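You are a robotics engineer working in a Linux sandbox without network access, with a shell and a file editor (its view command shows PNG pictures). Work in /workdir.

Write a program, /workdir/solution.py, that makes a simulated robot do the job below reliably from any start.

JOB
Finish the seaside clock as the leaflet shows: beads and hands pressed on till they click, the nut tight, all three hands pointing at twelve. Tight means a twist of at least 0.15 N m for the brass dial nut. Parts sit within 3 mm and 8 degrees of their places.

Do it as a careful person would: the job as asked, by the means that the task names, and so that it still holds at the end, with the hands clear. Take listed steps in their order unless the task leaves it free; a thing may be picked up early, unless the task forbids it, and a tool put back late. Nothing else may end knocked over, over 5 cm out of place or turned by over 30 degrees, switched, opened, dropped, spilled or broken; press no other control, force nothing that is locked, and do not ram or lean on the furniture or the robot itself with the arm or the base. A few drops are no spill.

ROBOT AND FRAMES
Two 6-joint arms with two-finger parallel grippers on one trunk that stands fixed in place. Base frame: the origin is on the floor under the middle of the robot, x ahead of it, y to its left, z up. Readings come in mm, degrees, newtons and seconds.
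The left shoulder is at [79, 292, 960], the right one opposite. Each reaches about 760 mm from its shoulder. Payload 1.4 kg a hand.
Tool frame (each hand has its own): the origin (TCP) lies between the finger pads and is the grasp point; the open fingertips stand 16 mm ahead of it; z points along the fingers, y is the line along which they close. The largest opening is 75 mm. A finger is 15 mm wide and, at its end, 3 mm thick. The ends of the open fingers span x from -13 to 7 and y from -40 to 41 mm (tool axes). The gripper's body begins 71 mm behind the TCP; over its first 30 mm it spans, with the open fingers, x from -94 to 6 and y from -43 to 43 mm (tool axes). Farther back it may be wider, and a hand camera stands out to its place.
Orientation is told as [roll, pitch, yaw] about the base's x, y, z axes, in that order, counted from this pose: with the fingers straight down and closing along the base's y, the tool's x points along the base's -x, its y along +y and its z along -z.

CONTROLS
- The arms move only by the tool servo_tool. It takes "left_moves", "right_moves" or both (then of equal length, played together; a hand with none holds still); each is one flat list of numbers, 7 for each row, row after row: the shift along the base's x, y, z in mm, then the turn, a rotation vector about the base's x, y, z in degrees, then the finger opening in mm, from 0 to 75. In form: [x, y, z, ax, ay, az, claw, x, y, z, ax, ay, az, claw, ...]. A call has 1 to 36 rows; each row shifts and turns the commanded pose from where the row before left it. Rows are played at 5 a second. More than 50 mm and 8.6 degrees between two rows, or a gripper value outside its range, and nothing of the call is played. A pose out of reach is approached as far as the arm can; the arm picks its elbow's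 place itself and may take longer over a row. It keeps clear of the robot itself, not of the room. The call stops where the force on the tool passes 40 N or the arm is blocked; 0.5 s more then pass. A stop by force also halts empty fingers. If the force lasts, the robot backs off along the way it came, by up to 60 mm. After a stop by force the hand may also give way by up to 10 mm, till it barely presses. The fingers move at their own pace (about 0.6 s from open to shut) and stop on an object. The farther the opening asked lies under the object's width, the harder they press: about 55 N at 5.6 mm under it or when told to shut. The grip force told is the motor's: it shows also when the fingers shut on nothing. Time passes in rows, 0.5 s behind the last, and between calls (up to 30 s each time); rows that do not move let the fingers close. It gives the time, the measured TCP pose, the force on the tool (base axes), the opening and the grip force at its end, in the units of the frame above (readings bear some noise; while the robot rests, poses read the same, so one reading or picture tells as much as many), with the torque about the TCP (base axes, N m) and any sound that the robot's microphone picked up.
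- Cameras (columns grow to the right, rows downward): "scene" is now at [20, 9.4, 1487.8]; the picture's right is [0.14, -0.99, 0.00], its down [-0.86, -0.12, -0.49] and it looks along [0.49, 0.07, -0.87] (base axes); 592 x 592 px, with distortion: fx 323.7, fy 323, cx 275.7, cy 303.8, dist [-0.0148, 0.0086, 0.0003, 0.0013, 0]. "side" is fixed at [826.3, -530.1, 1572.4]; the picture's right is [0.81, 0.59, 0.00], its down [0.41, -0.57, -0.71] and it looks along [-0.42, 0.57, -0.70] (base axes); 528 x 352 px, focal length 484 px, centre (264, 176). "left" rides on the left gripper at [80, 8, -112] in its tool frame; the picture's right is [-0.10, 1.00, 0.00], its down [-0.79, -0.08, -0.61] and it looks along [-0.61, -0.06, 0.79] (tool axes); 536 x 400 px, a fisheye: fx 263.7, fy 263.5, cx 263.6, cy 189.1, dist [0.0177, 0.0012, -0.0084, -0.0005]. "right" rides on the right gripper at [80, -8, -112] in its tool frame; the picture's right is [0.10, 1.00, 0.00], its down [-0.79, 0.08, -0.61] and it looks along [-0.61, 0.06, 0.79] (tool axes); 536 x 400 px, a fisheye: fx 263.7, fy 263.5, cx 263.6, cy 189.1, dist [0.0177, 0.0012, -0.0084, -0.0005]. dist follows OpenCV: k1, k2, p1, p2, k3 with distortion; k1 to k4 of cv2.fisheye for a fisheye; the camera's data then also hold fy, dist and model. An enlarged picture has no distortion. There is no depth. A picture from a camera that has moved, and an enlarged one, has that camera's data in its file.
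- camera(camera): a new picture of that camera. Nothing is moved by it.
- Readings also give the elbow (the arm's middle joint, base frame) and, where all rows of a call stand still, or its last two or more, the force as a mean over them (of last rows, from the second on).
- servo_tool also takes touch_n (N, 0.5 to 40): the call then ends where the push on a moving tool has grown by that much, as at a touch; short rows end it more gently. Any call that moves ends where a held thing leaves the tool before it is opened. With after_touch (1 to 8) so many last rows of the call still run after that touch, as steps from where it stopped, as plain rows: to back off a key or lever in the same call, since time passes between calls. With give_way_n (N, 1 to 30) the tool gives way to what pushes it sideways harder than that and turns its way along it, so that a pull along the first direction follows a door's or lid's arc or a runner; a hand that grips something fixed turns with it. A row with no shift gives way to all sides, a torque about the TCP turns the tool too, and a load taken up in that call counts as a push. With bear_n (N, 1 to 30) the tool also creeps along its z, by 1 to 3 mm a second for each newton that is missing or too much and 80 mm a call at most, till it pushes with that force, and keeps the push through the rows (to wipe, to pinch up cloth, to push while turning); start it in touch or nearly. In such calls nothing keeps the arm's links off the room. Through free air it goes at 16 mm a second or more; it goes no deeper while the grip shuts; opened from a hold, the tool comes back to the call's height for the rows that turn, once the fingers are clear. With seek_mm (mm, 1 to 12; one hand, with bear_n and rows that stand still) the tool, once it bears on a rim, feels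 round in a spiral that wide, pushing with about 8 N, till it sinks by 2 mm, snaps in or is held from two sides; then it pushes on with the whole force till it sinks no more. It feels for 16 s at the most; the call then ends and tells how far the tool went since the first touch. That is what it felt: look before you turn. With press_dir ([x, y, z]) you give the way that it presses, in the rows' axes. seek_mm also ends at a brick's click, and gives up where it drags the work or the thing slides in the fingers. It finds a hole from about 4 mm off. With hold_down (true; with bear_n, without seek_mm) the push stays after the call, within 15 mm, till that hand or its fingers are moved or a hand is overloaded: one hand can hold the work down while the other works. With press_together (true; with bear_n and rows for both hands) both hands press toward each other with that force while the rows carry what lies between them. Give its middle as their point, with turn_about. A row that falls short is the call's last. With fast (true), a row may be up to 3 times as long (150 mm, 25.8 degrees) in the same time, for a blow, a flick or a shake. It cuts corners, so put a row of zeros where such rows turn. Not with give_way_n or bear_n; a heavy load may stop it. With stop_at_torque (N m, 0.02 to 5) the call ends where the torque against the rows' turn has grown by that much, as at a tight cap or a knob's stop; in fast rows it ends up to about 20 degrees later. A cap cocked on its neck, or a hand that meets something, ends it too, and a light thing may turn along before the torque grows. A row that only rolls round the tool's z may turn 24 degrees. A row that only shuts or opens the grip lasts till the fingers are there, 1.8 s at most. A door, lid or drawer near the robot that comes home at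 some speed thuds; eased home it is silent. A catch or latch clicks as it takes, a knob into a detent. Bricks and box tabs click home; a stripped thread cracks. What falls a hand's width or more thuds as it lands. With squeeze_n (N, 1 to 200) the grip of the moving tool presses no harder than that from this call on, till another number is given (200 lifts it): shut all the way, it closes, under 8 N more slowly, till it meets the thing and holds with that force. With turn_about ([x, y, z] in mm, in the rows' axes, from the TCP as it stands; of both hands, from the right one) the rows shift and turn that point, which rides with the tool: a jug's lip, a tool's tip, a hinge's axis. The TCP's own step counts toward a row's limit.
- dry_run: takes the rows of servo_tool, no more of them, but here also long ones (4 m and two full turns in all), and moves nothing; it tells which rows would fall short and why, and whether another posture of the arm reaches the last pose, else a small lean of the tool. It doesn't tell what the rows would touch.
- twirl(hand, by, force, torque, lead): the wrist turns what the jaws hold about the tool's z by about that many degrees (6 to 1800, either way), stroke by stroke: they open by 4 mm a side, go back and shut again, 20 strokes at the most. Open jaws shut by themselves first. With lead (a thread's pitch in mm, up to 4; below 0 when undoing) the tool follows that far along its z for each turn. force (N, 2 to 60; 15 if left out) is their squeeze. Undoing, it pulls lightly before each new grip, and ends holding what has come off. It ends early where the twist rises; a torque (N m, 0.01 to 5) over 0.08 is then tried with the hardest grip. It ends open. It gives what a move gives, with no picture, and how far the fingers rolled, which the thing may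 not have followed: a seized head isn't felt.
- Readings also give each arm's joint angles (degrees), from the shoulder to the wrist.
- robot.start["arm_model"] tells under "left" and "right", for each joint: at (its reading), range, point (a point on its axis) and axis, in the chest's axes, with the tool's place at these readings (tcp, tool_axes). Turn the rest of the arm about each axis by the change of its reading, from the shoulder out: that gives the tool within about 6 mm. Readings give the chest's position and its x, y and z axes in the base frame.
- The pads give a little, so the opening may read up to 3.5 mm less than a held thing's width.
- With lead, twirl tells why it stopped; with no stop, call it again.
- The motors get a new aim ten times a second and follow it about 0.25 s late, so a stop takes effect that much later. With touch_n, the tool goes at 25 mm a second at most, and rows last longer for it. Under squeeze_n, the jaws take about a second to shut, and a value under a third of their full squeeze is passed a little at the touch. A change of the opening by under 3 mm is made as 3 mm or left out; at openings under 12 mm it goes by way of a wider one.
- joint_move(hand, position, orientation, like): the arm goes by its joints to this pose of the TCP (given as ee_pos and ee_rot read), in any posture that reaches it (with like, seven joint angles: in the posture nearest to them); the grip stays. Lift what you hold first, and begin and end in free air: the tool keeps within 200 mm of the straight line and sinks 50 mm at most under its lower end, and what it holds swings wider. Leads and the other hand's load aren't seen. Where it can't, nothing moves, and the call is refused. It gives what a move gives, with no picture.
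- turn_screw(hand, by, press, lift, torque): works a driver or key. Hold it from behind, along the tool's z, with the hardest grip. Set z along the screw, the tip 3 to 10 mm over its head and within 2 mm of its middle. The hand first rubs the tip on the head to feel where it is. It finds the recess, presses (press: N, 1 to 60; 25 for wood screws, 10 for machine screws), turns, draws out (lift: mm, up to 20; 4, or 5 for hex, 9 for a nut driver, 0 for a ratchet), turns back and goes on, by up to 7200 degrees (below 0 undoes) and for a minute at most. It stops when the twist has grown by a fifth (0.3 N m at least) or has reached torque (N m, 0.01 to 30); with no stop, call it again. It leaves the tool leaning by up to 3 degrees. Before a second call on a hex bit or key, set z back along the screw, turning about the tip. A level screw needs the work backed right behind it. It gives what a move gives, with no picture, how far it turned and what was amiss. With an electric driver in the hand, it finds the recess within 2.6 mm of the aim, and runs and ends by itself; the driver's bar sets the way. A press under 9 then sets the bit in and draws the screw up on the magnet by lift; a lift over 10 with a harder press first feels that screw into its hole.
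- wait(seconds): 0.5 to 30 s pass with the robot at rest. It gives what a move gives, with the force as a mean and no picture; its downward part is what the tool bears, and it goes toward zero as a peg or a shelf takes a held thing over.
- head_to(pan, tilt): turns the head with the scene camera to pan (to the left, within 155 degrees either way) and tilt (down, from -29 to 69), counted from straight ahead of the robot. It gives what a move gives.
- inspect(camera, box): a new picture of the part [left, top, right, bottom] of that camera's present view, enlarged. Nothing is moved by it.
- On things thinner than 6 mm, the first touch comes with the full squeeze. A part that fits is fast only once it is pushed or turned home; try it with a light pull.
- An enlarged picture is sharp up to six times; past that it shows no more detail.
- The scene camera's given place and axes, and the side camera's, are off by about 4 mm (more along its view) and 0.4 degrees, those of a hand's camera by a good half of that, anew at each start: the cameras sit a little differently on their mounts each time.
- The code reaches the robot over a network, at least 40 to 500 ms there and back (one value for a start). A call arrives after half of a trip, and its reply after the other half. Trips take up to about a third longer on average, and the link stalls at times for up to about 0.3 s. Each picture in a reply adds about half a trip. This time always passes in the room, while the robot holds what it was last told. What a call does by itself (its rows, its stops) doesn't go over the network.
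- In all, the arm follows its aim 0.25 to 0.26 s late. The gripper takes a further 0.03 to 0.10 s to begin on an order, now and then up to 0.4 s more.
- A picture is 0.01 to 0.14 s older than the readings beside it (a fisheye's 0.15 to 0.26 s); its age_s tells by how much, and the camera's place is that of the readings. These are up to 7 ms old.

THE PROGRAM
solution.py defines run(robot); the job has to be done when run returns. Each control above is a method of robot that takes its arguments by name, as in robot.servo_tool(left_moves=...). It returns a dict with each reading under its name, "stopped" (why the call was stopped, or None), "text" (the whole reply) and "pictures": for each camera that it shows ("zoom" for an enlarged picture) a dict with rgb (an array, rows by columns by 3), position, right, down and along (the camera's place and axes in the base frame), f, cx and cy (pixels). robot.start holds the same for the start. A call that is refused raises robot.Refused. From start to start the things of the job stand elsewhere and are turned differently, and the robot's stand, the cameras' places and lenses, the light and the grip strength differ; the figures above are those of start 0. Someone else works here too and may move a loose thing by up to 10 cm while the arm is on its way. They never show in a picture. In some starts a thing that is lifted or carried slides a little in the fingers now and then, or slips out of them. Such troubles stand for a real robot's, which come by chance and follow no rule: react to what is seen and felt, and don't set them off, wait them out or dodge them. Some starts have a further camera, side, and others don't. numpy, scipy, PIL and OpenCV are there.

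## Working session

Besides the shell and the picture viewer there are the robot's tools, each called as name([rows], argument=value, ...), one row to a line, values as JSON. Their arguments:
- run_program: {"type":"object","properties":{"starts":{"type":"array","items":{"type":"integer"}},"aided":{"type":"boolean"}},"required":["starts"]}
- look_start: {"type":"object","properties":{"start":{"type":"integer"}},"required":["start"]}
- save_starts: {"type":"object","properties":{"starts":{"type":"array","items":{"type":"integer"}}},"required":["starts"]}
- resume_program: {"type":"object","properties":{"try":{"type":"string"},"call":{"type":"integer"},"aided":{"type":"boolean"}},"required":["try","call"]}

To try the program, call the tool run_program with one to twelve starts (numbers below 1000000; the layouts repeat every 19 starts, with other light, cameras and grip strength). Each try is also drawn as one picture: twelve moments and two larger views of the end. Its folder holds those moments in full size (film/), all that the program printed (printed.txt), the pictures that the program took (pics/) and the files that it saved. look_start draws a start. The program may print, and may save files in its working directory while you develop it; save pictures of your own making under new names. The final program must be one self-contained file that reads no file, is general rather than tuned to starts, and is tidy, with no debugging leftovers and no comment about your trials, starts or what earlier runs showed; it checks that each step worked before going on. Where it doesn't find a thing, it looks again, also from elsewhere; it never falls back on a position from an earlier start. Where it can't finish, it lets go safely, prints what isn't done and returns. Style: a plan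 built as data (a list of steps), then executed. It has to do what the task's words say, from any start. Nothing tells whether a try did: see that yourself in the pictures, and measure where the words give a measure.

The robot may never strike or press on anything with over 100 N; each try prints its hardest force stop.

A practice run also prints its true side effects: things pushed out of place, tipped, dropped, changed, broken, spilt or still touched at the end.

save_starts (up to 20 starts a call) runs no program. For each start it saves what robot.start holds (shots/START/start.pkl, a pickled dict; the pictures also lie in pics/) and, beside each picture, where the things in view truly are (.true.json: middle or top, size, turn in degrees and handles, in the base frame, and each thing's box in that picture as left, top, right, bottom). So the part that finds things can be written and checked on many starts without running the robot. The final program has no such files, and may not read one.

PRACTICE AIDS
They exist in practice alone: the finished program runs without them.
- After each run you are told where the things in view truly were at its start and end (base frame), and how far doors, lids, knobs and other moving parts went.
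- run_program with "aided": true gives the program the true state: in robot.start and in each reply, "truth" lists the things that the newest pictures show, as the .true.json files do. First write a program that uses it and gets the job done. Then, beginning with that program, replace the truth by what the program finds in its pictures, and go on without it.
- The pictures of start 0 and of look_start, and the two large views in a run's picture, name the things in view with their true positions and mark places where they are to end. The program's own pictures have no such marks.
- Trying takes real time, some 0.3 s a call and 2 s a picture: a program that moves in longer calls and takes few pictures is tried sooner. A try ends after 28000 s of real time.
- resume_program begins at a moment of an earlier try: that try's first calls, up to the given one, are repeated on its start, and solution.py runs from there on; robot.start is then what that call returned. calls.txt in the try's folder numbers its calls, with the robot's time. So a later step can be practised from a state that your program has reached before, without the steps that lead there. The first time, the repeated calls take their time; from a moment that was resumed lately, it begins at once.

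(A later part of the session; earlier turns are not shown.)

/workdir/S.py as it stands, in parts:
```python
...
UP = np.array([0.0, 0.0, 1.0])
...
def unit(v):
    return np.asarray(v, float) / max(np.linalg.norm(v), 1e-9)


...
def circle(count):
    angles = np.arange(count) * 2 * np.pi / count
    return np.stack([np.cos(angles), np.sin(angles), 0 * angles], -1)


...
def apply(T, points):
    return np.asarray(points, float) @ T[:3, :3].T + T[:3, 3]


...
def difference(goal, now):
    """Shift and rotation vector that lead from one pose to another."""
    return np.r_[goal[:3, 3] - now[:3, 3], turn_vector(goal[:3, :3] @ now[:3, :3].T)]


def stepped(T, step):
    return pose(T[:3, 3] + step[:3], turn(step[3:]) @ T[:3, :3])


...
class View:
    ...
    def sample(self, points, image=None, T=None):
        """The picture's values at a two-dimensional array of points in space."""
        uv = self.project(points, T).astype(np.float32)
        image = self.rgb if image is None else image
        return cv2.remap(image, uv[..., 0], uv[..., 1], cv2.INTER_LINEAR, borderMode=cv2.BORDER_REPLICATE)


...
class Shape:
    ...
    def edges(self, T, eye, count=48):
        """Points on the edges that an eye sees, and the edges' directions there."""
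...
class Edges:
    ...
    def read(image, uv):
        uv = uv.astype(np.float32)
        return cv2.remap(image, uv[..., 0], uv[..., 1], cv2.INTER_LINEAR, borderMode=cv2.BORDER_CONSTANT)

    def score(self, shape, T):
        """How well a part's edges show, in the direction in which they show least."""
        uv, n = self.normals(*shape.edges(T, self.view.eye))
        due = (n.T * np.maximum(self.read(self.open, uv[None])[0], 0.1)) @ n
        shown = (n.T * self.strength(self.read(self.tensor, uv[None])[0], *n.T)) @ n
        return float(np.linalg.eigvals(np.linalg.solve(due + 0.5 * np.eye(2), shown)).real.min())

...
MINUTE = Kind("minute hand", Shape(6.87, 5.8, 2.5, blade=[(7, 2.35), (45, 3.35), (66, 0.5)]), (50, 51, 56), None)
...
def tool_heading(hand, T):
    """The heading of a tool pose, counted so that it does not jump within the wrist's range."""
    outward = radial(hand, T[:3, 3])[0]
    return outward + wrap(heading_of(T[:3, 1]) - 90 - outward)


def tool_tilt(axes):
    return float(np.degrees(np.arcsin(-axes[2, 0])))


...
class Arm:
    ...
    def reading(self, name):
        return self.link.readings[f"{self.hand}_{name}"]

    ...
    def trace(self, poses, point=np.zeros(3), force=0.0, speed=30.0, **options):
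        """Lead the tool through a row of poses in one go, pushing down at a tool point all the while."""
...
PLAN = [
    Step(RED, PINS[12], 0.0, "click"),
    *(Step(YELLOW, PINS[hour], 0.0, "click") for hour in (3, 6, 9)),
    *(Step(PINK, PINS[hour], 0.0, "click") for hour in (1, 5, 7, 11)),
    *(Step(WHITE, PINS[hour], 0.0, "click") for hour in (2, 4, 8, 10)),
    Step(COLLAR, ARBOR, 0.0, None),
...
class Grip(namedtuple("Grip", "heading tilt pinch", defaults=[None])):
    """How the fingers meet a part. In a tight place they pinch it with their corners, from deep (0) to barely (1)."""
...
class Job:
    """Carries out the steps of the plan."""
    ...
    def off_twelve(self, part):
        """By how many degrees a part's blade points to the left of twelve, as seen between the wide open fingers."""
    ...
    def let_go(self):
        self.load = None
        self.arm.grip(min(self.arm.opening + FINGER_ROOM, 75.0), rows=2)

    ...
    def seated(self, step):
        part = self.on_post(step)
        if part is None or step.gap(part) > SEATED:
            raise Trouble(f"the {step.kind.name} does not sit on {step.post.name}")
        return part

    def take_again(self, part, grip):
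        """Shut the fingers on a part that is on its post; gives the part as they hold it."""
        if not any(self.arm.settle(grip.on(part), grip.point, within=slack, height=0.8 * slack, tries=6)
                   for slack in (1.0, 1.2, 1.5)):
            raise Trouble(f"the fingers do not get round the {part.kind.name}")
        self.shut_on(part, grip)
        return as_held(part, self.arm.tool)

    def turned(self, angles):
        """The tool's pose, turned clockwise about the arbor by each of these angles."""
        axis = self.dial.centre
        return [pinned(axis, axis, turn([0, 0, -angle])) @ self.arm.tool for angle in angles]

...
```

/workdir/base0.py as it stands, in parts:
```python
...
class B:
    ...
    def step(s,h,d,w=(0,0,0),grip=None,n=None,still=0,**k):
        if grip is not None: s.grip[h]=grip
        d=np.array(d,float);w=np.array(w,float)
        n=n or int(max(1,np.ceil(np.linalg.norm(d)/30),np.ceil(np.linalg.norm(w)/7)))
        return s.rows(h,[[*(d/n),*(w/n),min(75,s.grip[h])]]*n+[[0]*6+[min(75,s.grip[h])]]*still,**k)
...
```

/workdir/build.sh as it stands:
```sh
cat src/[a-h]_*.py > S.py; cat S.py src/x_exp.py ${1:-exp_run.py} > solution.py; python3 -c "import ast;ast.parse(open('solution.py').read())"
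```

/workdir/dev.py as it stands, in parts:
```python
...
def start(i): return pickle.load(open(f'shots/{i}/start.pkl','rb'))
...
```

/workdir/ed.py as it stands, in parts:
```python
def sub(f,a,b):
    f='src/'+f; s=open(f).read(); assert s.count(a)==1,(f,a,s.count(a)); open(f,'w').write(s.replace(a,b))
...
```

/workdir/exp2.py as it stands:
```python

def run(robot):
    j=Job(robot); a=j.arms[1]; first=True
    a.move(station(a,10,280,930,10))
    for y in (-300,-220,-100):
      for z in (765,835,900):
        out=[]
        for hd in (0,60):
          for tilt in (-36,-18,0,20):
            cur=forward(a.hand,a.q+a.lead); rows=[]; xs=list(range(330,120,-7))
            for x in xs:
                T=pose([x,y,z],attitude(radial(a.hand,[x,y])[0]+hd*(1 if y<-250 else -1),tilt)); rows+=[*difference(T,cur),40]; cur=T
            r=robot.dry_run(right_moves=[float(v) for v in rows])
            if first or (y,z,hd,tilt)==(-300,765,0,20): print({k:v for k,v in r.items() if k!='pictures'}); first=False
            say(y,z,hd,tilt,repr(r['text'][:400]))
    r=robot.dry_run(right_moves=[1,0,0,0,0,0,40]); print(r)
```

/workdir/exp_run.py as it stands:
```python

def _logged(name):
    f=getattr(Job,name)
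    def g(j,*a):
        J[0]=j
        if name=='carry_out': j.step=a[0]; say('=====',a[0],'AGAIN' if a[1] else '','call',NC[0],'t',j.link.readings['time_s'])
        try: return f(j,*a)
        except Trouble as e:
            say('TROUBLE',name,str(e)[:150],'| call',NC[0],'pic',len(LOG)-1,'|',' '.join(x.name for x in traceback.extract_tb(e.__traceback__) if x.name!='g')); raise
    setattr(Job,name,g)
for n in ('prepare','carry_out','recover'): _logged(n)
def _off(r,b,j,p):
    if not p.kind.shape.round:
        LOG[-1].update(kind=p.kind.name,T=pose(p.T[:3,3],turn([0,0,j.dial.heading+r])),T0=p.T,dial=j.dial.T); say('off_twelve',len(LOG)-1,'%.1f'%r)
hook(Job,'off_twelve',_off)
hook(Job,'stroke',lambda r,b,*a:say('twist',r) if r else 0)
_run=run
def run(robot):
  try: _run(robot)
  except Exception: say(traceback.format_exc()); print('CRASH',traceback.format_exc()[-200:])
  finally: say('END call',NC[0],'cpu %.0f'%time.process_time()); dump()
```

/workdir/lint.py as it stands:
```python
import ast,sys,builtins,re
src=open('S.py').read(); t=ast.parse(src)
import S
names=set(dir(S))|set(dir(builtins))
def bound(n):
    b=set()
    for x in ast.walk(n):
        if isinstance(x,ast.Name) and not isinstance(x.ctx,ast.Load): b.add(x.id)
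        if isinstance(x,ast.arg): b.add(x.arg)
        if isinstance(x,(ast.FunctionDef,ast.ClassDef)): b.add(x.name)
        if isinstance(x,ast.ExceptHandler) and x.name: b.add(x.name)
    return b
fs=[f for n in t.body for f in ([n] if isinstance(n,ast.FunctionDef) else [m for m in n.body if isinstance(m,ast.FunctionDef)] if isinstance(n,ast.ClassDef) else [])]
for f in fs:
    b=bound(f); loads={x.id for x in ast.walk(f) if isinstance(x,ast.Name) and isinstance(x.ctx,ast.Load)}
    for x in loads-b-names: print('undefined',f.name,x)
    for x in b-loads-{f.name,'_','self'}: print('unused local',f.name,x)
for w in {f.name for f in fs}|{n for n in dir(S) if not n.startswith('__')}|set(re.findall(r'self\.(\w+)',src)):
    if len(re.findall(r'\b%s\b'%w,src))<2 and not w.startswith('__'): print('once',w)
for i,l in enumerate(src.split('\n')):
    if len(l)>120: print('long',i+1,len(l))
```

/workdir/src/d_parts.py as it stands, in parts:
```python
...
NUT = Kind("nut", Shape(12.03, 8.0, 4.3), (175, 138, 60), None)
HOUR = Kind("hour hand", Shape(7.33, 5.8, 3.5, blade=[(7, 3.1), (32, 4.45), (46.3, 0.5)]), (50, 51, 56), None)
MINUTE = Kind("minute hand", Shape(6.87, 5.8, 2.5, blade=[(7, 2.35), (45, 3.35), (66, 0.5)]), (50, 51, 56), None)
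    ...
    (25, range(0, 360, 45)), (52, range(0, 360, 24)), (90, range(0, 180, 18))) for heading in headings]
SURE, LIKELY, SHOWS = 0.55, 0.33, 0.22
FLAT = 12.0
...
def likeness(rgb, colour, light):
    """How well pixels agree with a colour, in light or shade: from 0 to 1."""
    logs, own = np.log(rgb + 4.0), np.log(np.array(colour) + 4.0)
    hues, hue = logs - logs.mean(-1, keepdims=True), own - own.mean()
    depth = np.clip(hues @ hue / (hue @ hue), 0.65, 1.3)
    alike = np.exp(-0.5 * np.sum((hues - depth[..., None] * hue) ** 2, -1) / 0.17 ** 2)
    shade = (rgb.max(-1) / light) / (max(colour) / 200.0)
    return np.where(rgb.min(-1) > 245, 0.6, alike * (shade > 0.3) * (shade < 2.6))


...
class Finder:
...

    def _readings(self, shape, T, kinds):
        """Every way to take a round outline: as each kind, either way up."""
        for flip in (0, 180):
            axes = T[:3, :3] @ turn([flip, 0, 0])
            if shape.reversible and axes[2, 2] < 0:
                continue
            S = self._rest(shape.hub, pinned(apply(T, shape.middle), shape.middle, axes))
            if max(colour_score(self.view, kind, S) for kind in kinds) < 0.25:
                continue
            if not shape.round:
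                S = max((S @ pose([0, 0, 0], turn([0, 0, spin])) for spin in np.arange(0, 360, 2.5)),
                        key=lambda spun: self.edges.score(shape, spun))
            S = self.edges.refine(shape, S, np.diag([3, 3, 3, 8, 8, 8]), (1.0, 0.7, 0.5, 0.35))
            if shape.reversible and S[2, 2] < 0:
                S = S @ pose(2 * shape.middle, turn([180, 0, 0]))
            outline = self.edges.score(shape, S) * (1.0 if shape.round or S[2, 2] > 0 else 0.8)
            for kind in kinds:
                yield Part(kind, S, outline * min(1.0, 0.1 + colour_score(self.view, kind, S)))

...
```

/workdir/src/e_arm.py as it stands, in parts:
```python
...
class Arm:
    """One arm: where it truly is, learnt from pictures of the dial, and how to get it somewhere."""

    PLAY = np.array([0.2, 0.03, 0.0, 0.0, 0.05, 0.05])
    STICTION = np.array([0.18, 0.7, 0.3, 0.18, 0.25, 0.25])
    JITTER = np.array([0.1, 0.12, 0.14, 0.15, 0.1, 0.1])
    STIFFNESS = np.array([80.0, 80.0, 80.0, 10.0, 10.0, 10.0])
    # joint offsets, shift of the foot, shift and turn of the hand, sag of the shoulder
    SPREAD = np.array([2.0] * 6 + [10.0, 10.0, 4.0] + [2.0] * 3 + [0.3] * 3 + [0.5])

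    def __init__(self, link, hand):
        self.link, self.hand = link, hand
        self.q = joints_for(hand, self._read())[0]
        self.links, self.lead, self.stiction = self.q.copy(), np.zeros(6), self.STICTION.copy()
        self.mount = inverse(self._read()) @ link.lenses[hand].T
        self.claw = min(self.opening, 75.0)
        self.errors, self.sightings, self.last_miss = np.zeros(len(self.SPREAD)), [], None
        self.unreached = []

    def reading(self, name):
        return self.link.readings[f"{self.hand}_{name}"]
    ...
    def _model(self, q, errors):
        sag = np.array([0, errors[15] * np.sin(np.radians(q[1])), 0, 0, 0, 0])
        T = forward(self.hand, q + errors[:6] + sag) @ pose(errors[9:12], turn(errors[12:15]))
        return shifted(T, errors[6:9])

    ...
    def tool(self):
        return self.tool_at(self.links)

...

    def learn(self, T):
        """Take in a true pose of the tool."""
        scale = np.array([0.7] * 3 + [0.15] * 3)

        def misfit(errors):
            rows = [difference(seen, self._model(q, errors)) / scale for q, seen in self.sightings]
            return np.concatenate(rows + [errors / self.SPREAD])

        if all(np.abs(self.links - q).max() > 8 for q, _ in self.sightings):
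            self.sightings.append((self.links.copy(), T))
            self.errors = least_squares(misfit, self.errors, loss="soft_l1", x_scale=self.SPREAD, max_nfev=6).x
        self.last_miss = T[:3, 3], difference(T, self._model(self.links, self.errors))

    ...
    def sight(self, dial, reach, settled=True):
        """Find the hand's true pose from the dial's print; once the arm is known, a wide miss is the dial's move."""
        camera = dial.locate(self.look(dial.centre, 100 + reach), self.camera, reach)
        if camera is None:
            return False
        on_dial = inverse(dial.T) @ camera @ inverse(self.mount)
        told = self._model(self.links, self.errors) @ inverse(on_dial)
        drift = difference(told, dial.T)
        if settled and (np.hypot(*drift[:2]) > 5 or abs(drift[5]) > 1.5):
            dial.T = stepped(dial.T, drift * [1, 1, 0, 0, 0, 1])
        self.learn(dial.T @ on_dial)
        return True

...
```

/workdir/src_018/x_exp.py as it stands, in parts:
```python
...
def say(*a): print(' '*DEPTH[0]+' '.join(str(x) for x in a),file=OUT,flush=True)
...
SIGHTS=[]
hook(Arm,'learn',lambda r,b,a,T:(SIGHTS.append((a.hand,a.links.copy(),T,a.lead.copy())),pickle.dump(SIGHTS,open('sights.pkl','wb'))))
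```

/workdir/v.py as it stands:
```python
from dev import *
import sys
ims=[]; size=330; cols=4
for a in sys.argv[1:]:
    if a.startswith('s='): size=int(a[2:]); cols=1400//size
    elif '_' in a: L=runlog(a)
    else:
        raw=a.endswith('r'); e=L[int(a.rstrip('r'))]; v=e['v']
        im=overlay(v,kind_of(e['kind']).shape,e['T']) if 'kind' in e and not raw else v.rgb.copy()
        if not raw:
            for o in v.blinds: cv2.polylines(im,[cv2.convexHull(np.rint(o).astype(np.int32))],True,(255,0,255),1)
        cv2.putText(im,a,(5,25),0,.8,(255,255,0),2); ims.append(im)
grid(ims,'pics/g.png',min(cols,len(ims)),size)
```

```bash
cd /workdir && sh build.sh && time python3 reg.py exam 019_start45 019_start46; grep -n "examine" runs/019_start45/log.txt | tail -22; grep -n "examine" runs/019_start46/log.txt | tail -14; cat runs/020_start0/log.txt | tail -5
```

```text
019_start45 r0.61 y0.83 y0.79 y0.57 p0.76 p0.80 p0.70 p0.70 w0.80 w0.78 w0.72 w0.60 c0.73 n0.79 n0.64 n0.66 h0.64 m0.55 [404:s0.53/42 was s0.00] s0.59 s0.53 [444:s0.52 was s0.00/46] [445:None was None] [446:None was None] s0.47 s0.64/30 s0.50/49 s0.78 s0.58/37 s0.47/55 s0.75 s0.57/174 s0.43 s0.60 s0.61 s0.59 s0.60/44 s0.51/51 s0.79 s0.56 s0.53 s0.54
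019_start46 r0.51 y0.81 y0.63 y0.68/178 [105:y0.62/92 was y0.00/87] y0.64/88 y0.48 y0.66 p0.40 p0.78 p0.79 p0.40 w0.79 w0.84 w0.58 w0.69 w0.82 w0.37 c0.96 n0.55 h0.55 m0.45 s0.50/34 [400:s0.44/53 was s0.00] s0.53/34 s0.46 s0.51 s0.45/40 [432:s0.43/43 was s0.00/179] [433:None was None]
740:examine 437 second hand s0.70 lean0 hd-1 [492.9  35.7 751. ] -> second hand s0.53 lean0 hd-2 [495.5  39.  751. ]
753: examine 444 second hand s0.39 lean8 hd-47 [ 387.1 -297.9  760. ] -> second hand s0.60 lean47 hd-69 [ 389.4 -297.8  755.7]
756:examine 445 second hand s0.63 lean0 hd-5 [489.7  53.7 759. ] -> None
759:examine 446 second hand s0.53 lean0 hd-2 [493.5  36.7 751. ] -> None
763:examine 447 second hand s0.60 lean47 hd-69 [ 384.5 -298.2  755.7] -> second hand s0.47 lean0 hd-44 [ 395.6 -300.6  751. ]
767:examine 448 second hand s0.47 lean0 hd-44 [ 392.4 -299.5  751. ] -> second hand s0.62 lean33 hd-53 [ 387.8 -297.9  754.5]
771:examine 449 second hand s0.62 lean33 hd-53 [ 390.7 -299.5  754.5] -> second hand s0.55 lean40 hd-65 [ 387.4 -298.5  755.2]
780: examine 454 second hand s0.53 lean11 hd-33 [ 376.6 -298.8  757.3] -> second hand s0.79 lean0 hd-19 [ 377.8 -298.4  751. ]
784:examine 455 second hand s0.79 lean0 hd-19 [ 377.3 -298.5  751. ] -> second hand s0.59 lean38 hd-33 [ 378.1 -299.3  755. ]
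788:examine 456 second hand s0.59 lean38 hd-33 [ 380.2 -299.5  755. ] -> second hand s0.50 lean53 hd-55 [ 378.3 -300.7  756.2]
795: examine 460 second hand s0.69 lean8 hd-33 [ 376.3 -297.7  762.1] -> second hand s0.75 lean0 hd-16 [ 374.9 -296.2  751. ]
799:examine 461 second hand s0.75 lean0 hd-16 [ 375.1 -296.1  751. ] -> second hand s0.59 lean180 hd-19 [ 378.9 -296.8  757.9]
802:examine 462 second hand s0.59 lean180 hd-19 [ 376.6 -296.8  757.9] -> second hand s0.43 lean0 hd-18 [ 386.5 -298.3  751. ]
806:examine 463 second hand s0.43 lean0 hd-18 [ 386.5 -298.3  751. ] -> second hand s0.61 lean0 hd-19 [ 379.7 -295.8  751. ]
840:examine 490 second hand s0.59 lean0 hd2 [ 459.  -142.8  773.4] -> second hand s0.60 lean0 hd-4 [ 463.8 -137.9  773.4]
859:examine 508 second hand s0.64 lean0 hd-4 [ 453.5 -137.6  773.4] -> second hand s0.60 lean0 hd-7 [ 458.6 -134.5  773.4]
878:examine 526 second hand s0.62 lean0 hd-8 [ 453.7 -129.4  773.4] -> second hand s0.62 lean42 hd-26 [ 453.8 -129.4  777.7]
882:examine 527 second hand s0.62 lean42 hd-26 [ 450.5 -130.4  777.7] -> second hand s0.52 lean51 hd-35 [ 459.  -128.2  778.3]
895: examine 534 second hand s0.69 lean5 hd-39 [ 391.2 -300.7  753.6] -> second hand s0.80 lean0 hd-19 [ 391.7 -300.9  751. ]
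899:examine 535 second hand s0.80 lean0 hd-19 [ 390.  -301.2  751. ] -> second hand s0.57 lean0 hd-18 [ 397.1 -299.7  751. ]
919:examine 553 second hand s0.70 lean0 hd-3 [ 383.3 -299.8  751. ] -> second hand s0.55 lean0 hd-4 [ 390.7 -298.2  751. ]
937:examine 570 second hand s0.70 lean0 hd-3 [ 383.8 -299.9  751. ] -> second hand s0.55 lean0 hd-5 [ 390.4 -297.9  751. ]
455: examine 268 white bead s0.53 lean1 hd-157 [311.4  -0.4 753.3] -> white bead s0.82 lean0 hd-52 [311.7   1.1 751. ]
459:examine 269 white bead s0.82 lean0 hd-52 [312.3   2.  751. ] -> white bead s0.39 lean0 hd-161 [311.7  -0.2 751. ]
498:examine 289 collar s0.95 lean0 hd-39 [285.7 346.2 758. ] -> collar s0.96 lean0 hd-160 [285.  348.9 758. ]
521:examine 301 nut s0.71 lean0 hd-17 [229.8 295.5 751. ] -> nut s0.55 lean0 hd-79 [228.3 298.2 751. ]
637:examine 361 hour hand s0.63 lean0 hd10 [374.9 387.9 759. ] -> hour hand s0.55 lean0 hd10 [375.5 389.6 759. ]
673:examine 380 minute hand s0.60 lean0 hd10 [386.4 324.  759. ] -> minute hand s0.49 lean0 hd10 [386.2 325.7 759. ]
709:examine 399 second hand s0.62 lean0 hd10 [398.1 260.2 759. ] -> second hand s0.51 lean38 hd27 [396.7 261.1 763. ]
713:examine 400 second hand s0.51 lean38 hd27 [395.8 261.2 763. ] -> second hand s0.43 lean0 hd10 [405.3 262.1 759. ]
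717:examine 401 second hand s0.43 lean0 hd10 [397.8 262.6 759. ] -> second hand s0.52 lean35 hd18 [399.5 261.1 762.7]
721:examine 402 second hand s0.52 lean35 hd18 [401.6 261.  762.7] -> second hand s0.45 lean0 hd10 [405.6 260.9 759. ]
725:examine 403 second hand s0.45 lean0 hd10 [401.8 261.2 759. ] -> second hand s0.52 lean0 hd10 [403.7 260.5 759. ]
757:examine 431 second hand s0.54 lean0 hd24 [406.5 128.1 773.4] -> second hand s0.45 lean41 hd39 [405.  128.1 777.6]
761:examine 432 second hand s0.45 lean41 hd39 [403.5 128.1 777.6] -> second hand s0.40 lean180 hd24 [411.6 127.4 780.3]
764:examine 433 second hand s0.40 lean180 hd24 [405.9 127.5 780.3] -> None
-100 900 0 20 'every row is in reach'
-100 900 60 -36 'every row is in reach'
-100 900 60 -18 'every row is in reach'
-100 900 60 0 'every row is in reach'
-100 900 60 20 'every row is in reach'
real	0m11.979s
user	0m18.383s
sys	0m1.156s
```

```bash
cd /workdir && python3 v.py s=460 019_start46 399r 399 400 019_start45 448r 461r 461
```

```text
(no output)
```

View /workdir/pics/g.png

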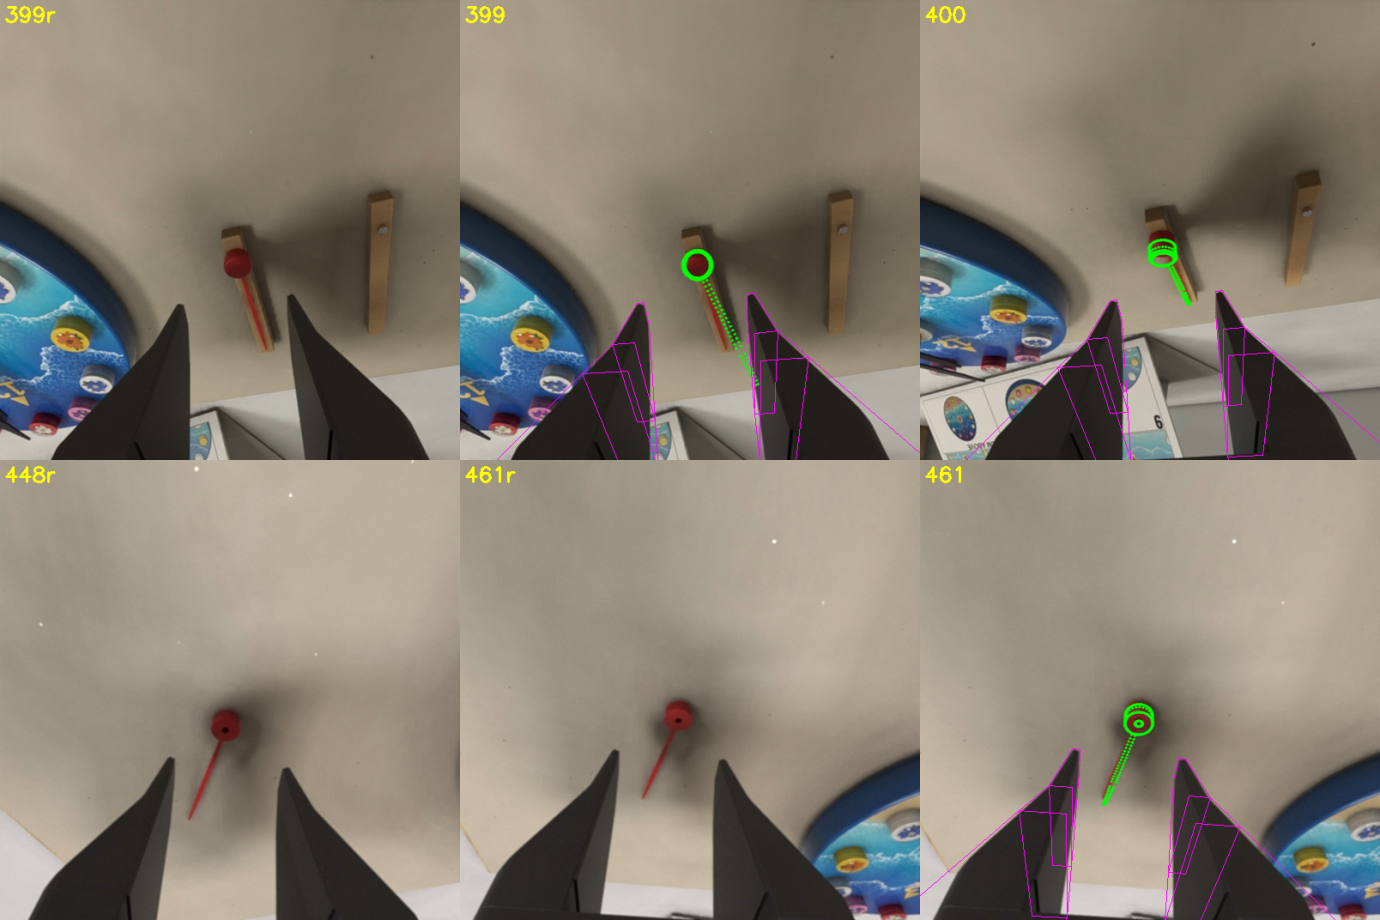

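```bash
cd /workdir && cp -r src src_020 && python3 reg.py survey 019 018 && cat > e1.py <<'EOF'
from ed import *
sub('d_parts.py','''            outline = self.edges.score(shape, S) * (1.0 if shape.round or S[2, 2] > 0 else 0.8)
''','''            outline = self.edges.score(shape, S) * self._plausibility(shape, S)
''')
sub('d_parts.py','''    def _readings(self''','''    def _plausibility(self, shape, T):
        """Blades lie nearly level and mostly the right way up; a blind hole shows only from below."""
        if shape.round:
            return 1.0
        from_above = (self.view.eye - T[:3, 3]) @ T[:3, 2] > 0
        spots = apply(T, np.stack([0.4 * circle(6), 3.5 * circle(6)]) + UP * shape.height * from_above)
        middle, round_it = self.view.sample(spots).max(-1).mean(1)
        side = from_above if shape.through else from_above == (middle > 0.7 * round_it)
        return (1.0 if side else 0.75) * np.interp(abs(T[2, 0]), [0.2, 0.5], [1.0, 0.5])

    def _readings(self''')
sub('d_parts.py','''    depth = np.clip(hues @ hue / (hue @ hue), 0.65, 1.3)
    alike = np.exp(-0.5 * np.sum((hues - depth[..., None] * hue) ** 2, -1) / 0.17 ** 2)
''','''    rest = hues - np.clip(hues @ hue / (hue @ hue), 0.55, 1.3)[..., None] * hue
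    rest -= np.clip(rest @ WARMTH, -0.05, 0.1)[..., None] * WARMTH
    alike = np.exp(-0.5 * np.sum(rest ** 2, -1) / 0.17 ** 2)
''')
sub('d_parts.py','''SURE, LIKELY''','''WARMTH = unit([1, 0, -1])
SURE, LIKELY''')
s=open('src/d_parts.py').read().replace('(50, 51, 56)','(52, 51, 53)'); open('src/d_parts.py','w').write(s)
sub('e_arm.py','''    def learn(self, T):
        """Take in a true pose of the tool."""
        scale = np.array([0.7] * 3 + [0.15] * 3)

        def misfit(errors):
            rows = [difference(seen, self._model(q, errors)) / scale for q, seen in self.sightings]
            return np.concatenate(rows + [errors / self.SPREAD])

        if all(np.abs(self.links - q).max() > 8 for q, _ in self.sightings):
            self.sightings.append((self.links.copy(), T))
''','''    def learn(self, T, doubt):
        """Take in a true pose of the tool."""
        def misfit(errors):
            rows = [difference(seen, self._model(q, errors)) / scale for q, seen, scale in self.sightings]
            return np.concatenate(rows + [errors / self.SPREAD])

        if all(np.abs(self.links - q).max() > 8 for q, _, _ in self.sightings):
            self.sightings.append((self.links.copy(), T, doubt))
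''')
sub('e_arm.py','''> 5 or abs(drift[5]) > 1.5):
            dial.T = stepped(dial.T, drift * [1, 1, 0, 0, 0, 1])
        self.learn(dial.T @ on_dial)''','''> 8 or abs(drift[5]) > 2):
            dial.T = stepped(dial.T, drift * [1, 1, 0, 0, 0, 1])
        self.learn(dial.T @ on_dial, self.WITH_DRIFT if settled else self.SIGHTED)''')
sub('e_arm.py','''+ [0.3] * 3 + [0.5])
''','''+ [0.3] * 3 + [0.5])
    # doubt about a pose sighted on the dial, before and after that may have been nudged
    SIGHTED = np.array([0.7, 0.7, 0.7, 0.15, 0.15, 0.15])
    WITH_DRIFT = np.array([3.0, 3.0, 0.7, 0.15, 0.15, 0.7])
''')
sub('x_exp.py','lambda r,b,a,T:(SIGHTS','lambda r,b,a,T,d:(SIGHTS')
EOF
python3 e1.py && sh build.sh && python3 lint.py && python3 reg.py survey 019 018 && python3 reg.py exam 019
```

```text
019_start38 L0 4s min 0.59 miss [] other ['s0.59', 'm0.59', 'h0.57']
019_start42 L4 4s min 0.56 miss [] other ['s0.53', 'm0.50', 'h0.48']
019_start45 L7 4s min 0.59 miss [] other ['s0.63', 'h0.57', 'm0.53']
019_start46 L8 5s min 0.54 miss [] other ['s0.61', 'h0.58', 'm0.57']
018_start0 L0 4s min 0.60 miss [] other ['s0.64', 'm0.61', 'h0.61']
018_start5 L5 4s min 0.50 miss [] other ['s0.58', 'h0.45', 'm0.44']
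unused local search h
unused local search w
unused local spot_dial count
once run
long 717 123
long 1286 122
long 1519 125
019_start38 L0 4s min 0.66 miss [] other ['m0.67', 'h0.64', 's0.63']
019_start42 L4 4s min 0.62 miss [] other ['m0.64', 'h0.63', 's0.57']
019_start45 L7 4s min 0.59 miss [] other ['s0.66', 'h0.65', 'm0.62']
019_start46 L8 4s min 0.54 miss [] other ['s0.65', 'h0.65', 'm0.64']
018_start0 L0 4s min 0.67 miss [] other ['m0.67', 'h0.65', 's0.64']
018_start5 L5 4s min 0.60 miss [] other ['h0.64', 's0.62', 'm0.61']
019_start38 r0.68 y0.78 y0.70 y0.63 p0.54 p0.57 p0.65 p0.48 w0.59 w0.56 w0.61 w0.51/179 w0.66/88 w0.51/62 w0.90 w0.50 c0.96 n0.55 n0.58 h0.71 m0.65 s0.57 [437:None was None]
019_start42 r0.55 y0.81 y0.83 y0.60 [131:None was None] p0.80 p0.78 p0.82 [193:p0.38 was None] [221:p0.40 was None]
019_start45 r0.72 y0.83 y0.79 y0.69 p0.78 p0.80 p0.74 p0.73 w0.80 w0.78 w0.73 w0.61 c0.73 n0.79 n0.64 n0.66 h0.77 m0.70 s0.56 s0.61 [437:s0.61/175 was s0.00] [444:s0.59/175 was s0.00/46] [445:None was None] [446:None was None] [447:s0.53/173 was s0.00] [448:s0.61/172 was s0.00/32] [449:s0.60/172 was s0.00/40] [454:s0.75/178 was s0.00] [455:s0.67/175 was s0.00/38] [456:s0.60/174 was s0.00/52] [460:s0.77/178 was s0.00] s0.73/174 [462:s0.42/60 was s0.00] [463:s0.75/172 was s0.00] s0.68 s0.67 [526:s0.56 was s0.00/42] [527:s0.48 was s0.00/50] s0.79 s0.58 s0.59 s0.59
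019_start46 r0.61 y0.83 y0.75 y0.68/178 [105:y0.63/92 was y0.00/87] y0.64/88 y0.55 y0.68 p0.48 p0.78 p0.79 p0.45 w0.79 w0.84 w0.59 w0.69 w0.82 w0.41 c0.96 n0.55 h0.73 m0.62 [399:s0.51 was s0.00/37] s0.47 [401:s0.48 was s0.00/35] s0.50 s0.55 [431:s0.59/173 was s0.00/40] s0.57/175 [433:s0.43/175 was None]
```

```bash
cd /workdir && for s in 38 45 46; do awk '/===== the hour/,/===== the second/' runs/019_start$s/log.txt | grep -E "=====|off_twelve|HEARD|way|press|on_post" | cut -c1-120; done | awk '{ $1=$1; print }' | head -90
```

```text
===== the hour hand on the arbor call 1037 t 1373.0
way left cost 0.7 hd 8 tilt 12 pinch None direct 0.7s
press 3 [ 0.7 0.1 13.2] [1.61, -0.61, 5.68]
press 0 [ 1.3 0. 14.4] [-0.35, -0.11, 1.07]
on_post [-0.1 -0.1 1.3 -0.1 2.5 -0. ]
off_twelve 381 3.7
on_post [-0.1 -0. 1.3 0.1 2.5 -0. ]
off_twelve 385 1.8
HEARD snap
press 6 [-0.3 0.5 13.5] [1.16, -0.46, 6.03]
press 0 [ 0.2 0.2 14.3] [0.62, 0.14, 1.59]
on_post [-0.1 -0. -0.7 0.1 0.5 -0. ]
off_twelve 389 2.2
on_post [-0. -0. -0.6 -0.1 -0.2 -0. ]
===== the minute hand on the arbor call 1100 t 1437.8
way left cost 0.6 hd 8 tilt 12 pinch None direct 0.6s
press 3 [ 0.8 -0.4 19.6] [1.11, -0.11, 3.27]
press 0 [ 1.6 0. 20.2] [0.61, 0.57, -0.6]
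on_post [-0.1 -0. 1.3 0.1 2.4 0. ]
off_twelve 405 1.4
press 6 [-0.4 0.6 20.7] [1.15, -0.57, 6.2]
HEARD snap
press 9 [-0.2 0.5 19.6] [-0.21, -0.64, 8.78]
press 0 [ 0.6 0. 20.9] [1.14, -0.14, 0.64]
on_post [-0.1 -0. -0.5 -0.1 0.4 -0. ]
off_twelve 409 0.0
on_post [-0.1 0. -0.5 -0.1 0.5 -0. ]
===== the second hand on the arbor call 1158 t 1496.3
===== the hour hand on the arbor call 1083 t 1341.1
way left cost 2.2 hd -18 tilt 24 pinch None direct 0.5s
press 3 [ 2.2 -3.3 14. ] [4.68, -5.34, 1.07]
press 0 [ 2.6 -1. 14.7] [4.52, -4.74, -0.08]
on_post [-0.2 -0. 1.3 0.1 2.9 -0.1]
off_twelve 373 12.7
on_post [-0.2 -0.1 1.3 0.2 2.8 -0.1]
off_twelve 377 1.7
HEARD snap
press 6 [-1.7 0.4 11.8] [0.45, -1.05, 4.71]
press 0 [-0.6 0.4 13.9] [-5.77, 6.8, 0.04]
on_post [-0.1 -0. -0.6 0.5 0.1 -0. ]
off_twelve 381 0.9
on_post [-0. -0. -0.6 0.2 -0.3 -0. ]
===== the minute hand on the arbor call 1157 t 1419.5
way left cost 2.6 hd -27 tilt 28 pinch None direct 0.6s
press 3 [-2. 0.4 20.5] [-1.88, 2.04, 2.28]
press 0 [ 1.4 -0.7 25.5] [-4.13, 5.07, -0.89]
on_post [-0.2 -0. 1.3 0.7 3.1 -0.2]
off_twelve 396 0.5
HEARD snap
press 6 [-1.5 -0.2 18.7] [-1.52, 1.66, 6.2]
press 0 [-0.9 0. 21.2] [1.5, -1.82, 1.52]
on_post [-0. -0. -0.4 0.4 -0.2 -0. ]
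off_twelve 400 0.5
on_post [-0. -0. -0.5 0.1 -0.5 -0. ]
===== the second hand on the arbor call 1205 t 1469.0
===== the hour hand on the arbor call 1104 t 1520.1
way left cost 0.8 hd 10 tilt 12 pinch None direct 0.7s
press 3 [ 1. -0.1 13.7] [0.72, -0.11, 5.56]
press 0 [ 1.8 -0.4 14.6] [0.12, 0.17, -0.26]
on_post [-0.1 -0. 1.2 0.3 2.5 -0. ]
off_twelve 372 1.1
press 6 [-0.2 0.8 14.3] [-1.03, 0.37, 6.5]
press 9 [ 0.2 1.4 13.3] [1.34, -0.95, 10.51]
HEARD snap
press 12 [ 0.1 1.5 11.9] [-1.46, -0.13, 12.56]
press 0 [ 0.6 0.9 13.9] [-2.41, 1.07, 0.54]
on_post [-0.1 -0. -0.7 -0.2 0.6 -0. ]
off_twelve 376 1.4
on_post [-0.1 -0.1 -0.6 -0.5 0.3 -0. ]
===== the minute hand on the arbor call 1152 t 1573.4
way left cost 0.8 hd 10 tilt 12 pinch None direct 0.7s
press 3 [ 0.5 0.3 20.5] [0.42, -0.25, 3.6]
press 0 [ 0.8 -0.1 21.6] [-0.22, 0.23, -0.09]
on_post [-0.1 -0. 1.2 0.2 2.3 -0. ]
off_twelve 391 1.0
press 6 [-0.2 0.8 20.9] [-2.66, 1.04, 5.74]
press 9 [-0. 1.1 19.9] [0.85, -1.28, 9.73]
HEARD snap
press 12 [ 0. 1.1 18.5] [-1.09, 0.01, 12.28]
press 0 [ 0.1 0.7 20.3] [-1.06, -0.23, 0.61]
on_post [-0.1 -0. -0.5 -0.2 0.4 -0. ]
off_twelve 395 3.4
on_post [-0.1 -0. -0.5 -0.3 0.4 -0. ]
===== the second hand on the arbor call 1203 t 1627.6
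```

```bash
cd /workdir && cat > exp_hands.py <<'EOF'
PLAN[:]=PLAN[14:]
_click=Job.click
def click(j,step):
    _click(j,step)
    if step.kind is MINUTE and int(j.link.robot.start['left_ee_pos'][0]*10)%2:
        arm=j.arm; part=j.seated(step); say('TESTTURN before')
        j.take_again(part, Grip(tool_heading(arm.hand, arm.tool), tool_tilt(arm.tool)))
        for T in j.turned([2,4,6,8,10]):
            arm.trace([T]); say('torque',arm.reading('wrist_torque'))
        j.let_go(); j.off_twelve(j.seated(step)); say('TESTTURN done')
        _click(j,step)
Job.click=click
EOF
cat exp_run.py exp_hands.py > exp2.py; sh build.sh exp2.py
```

```text
(no output)
```

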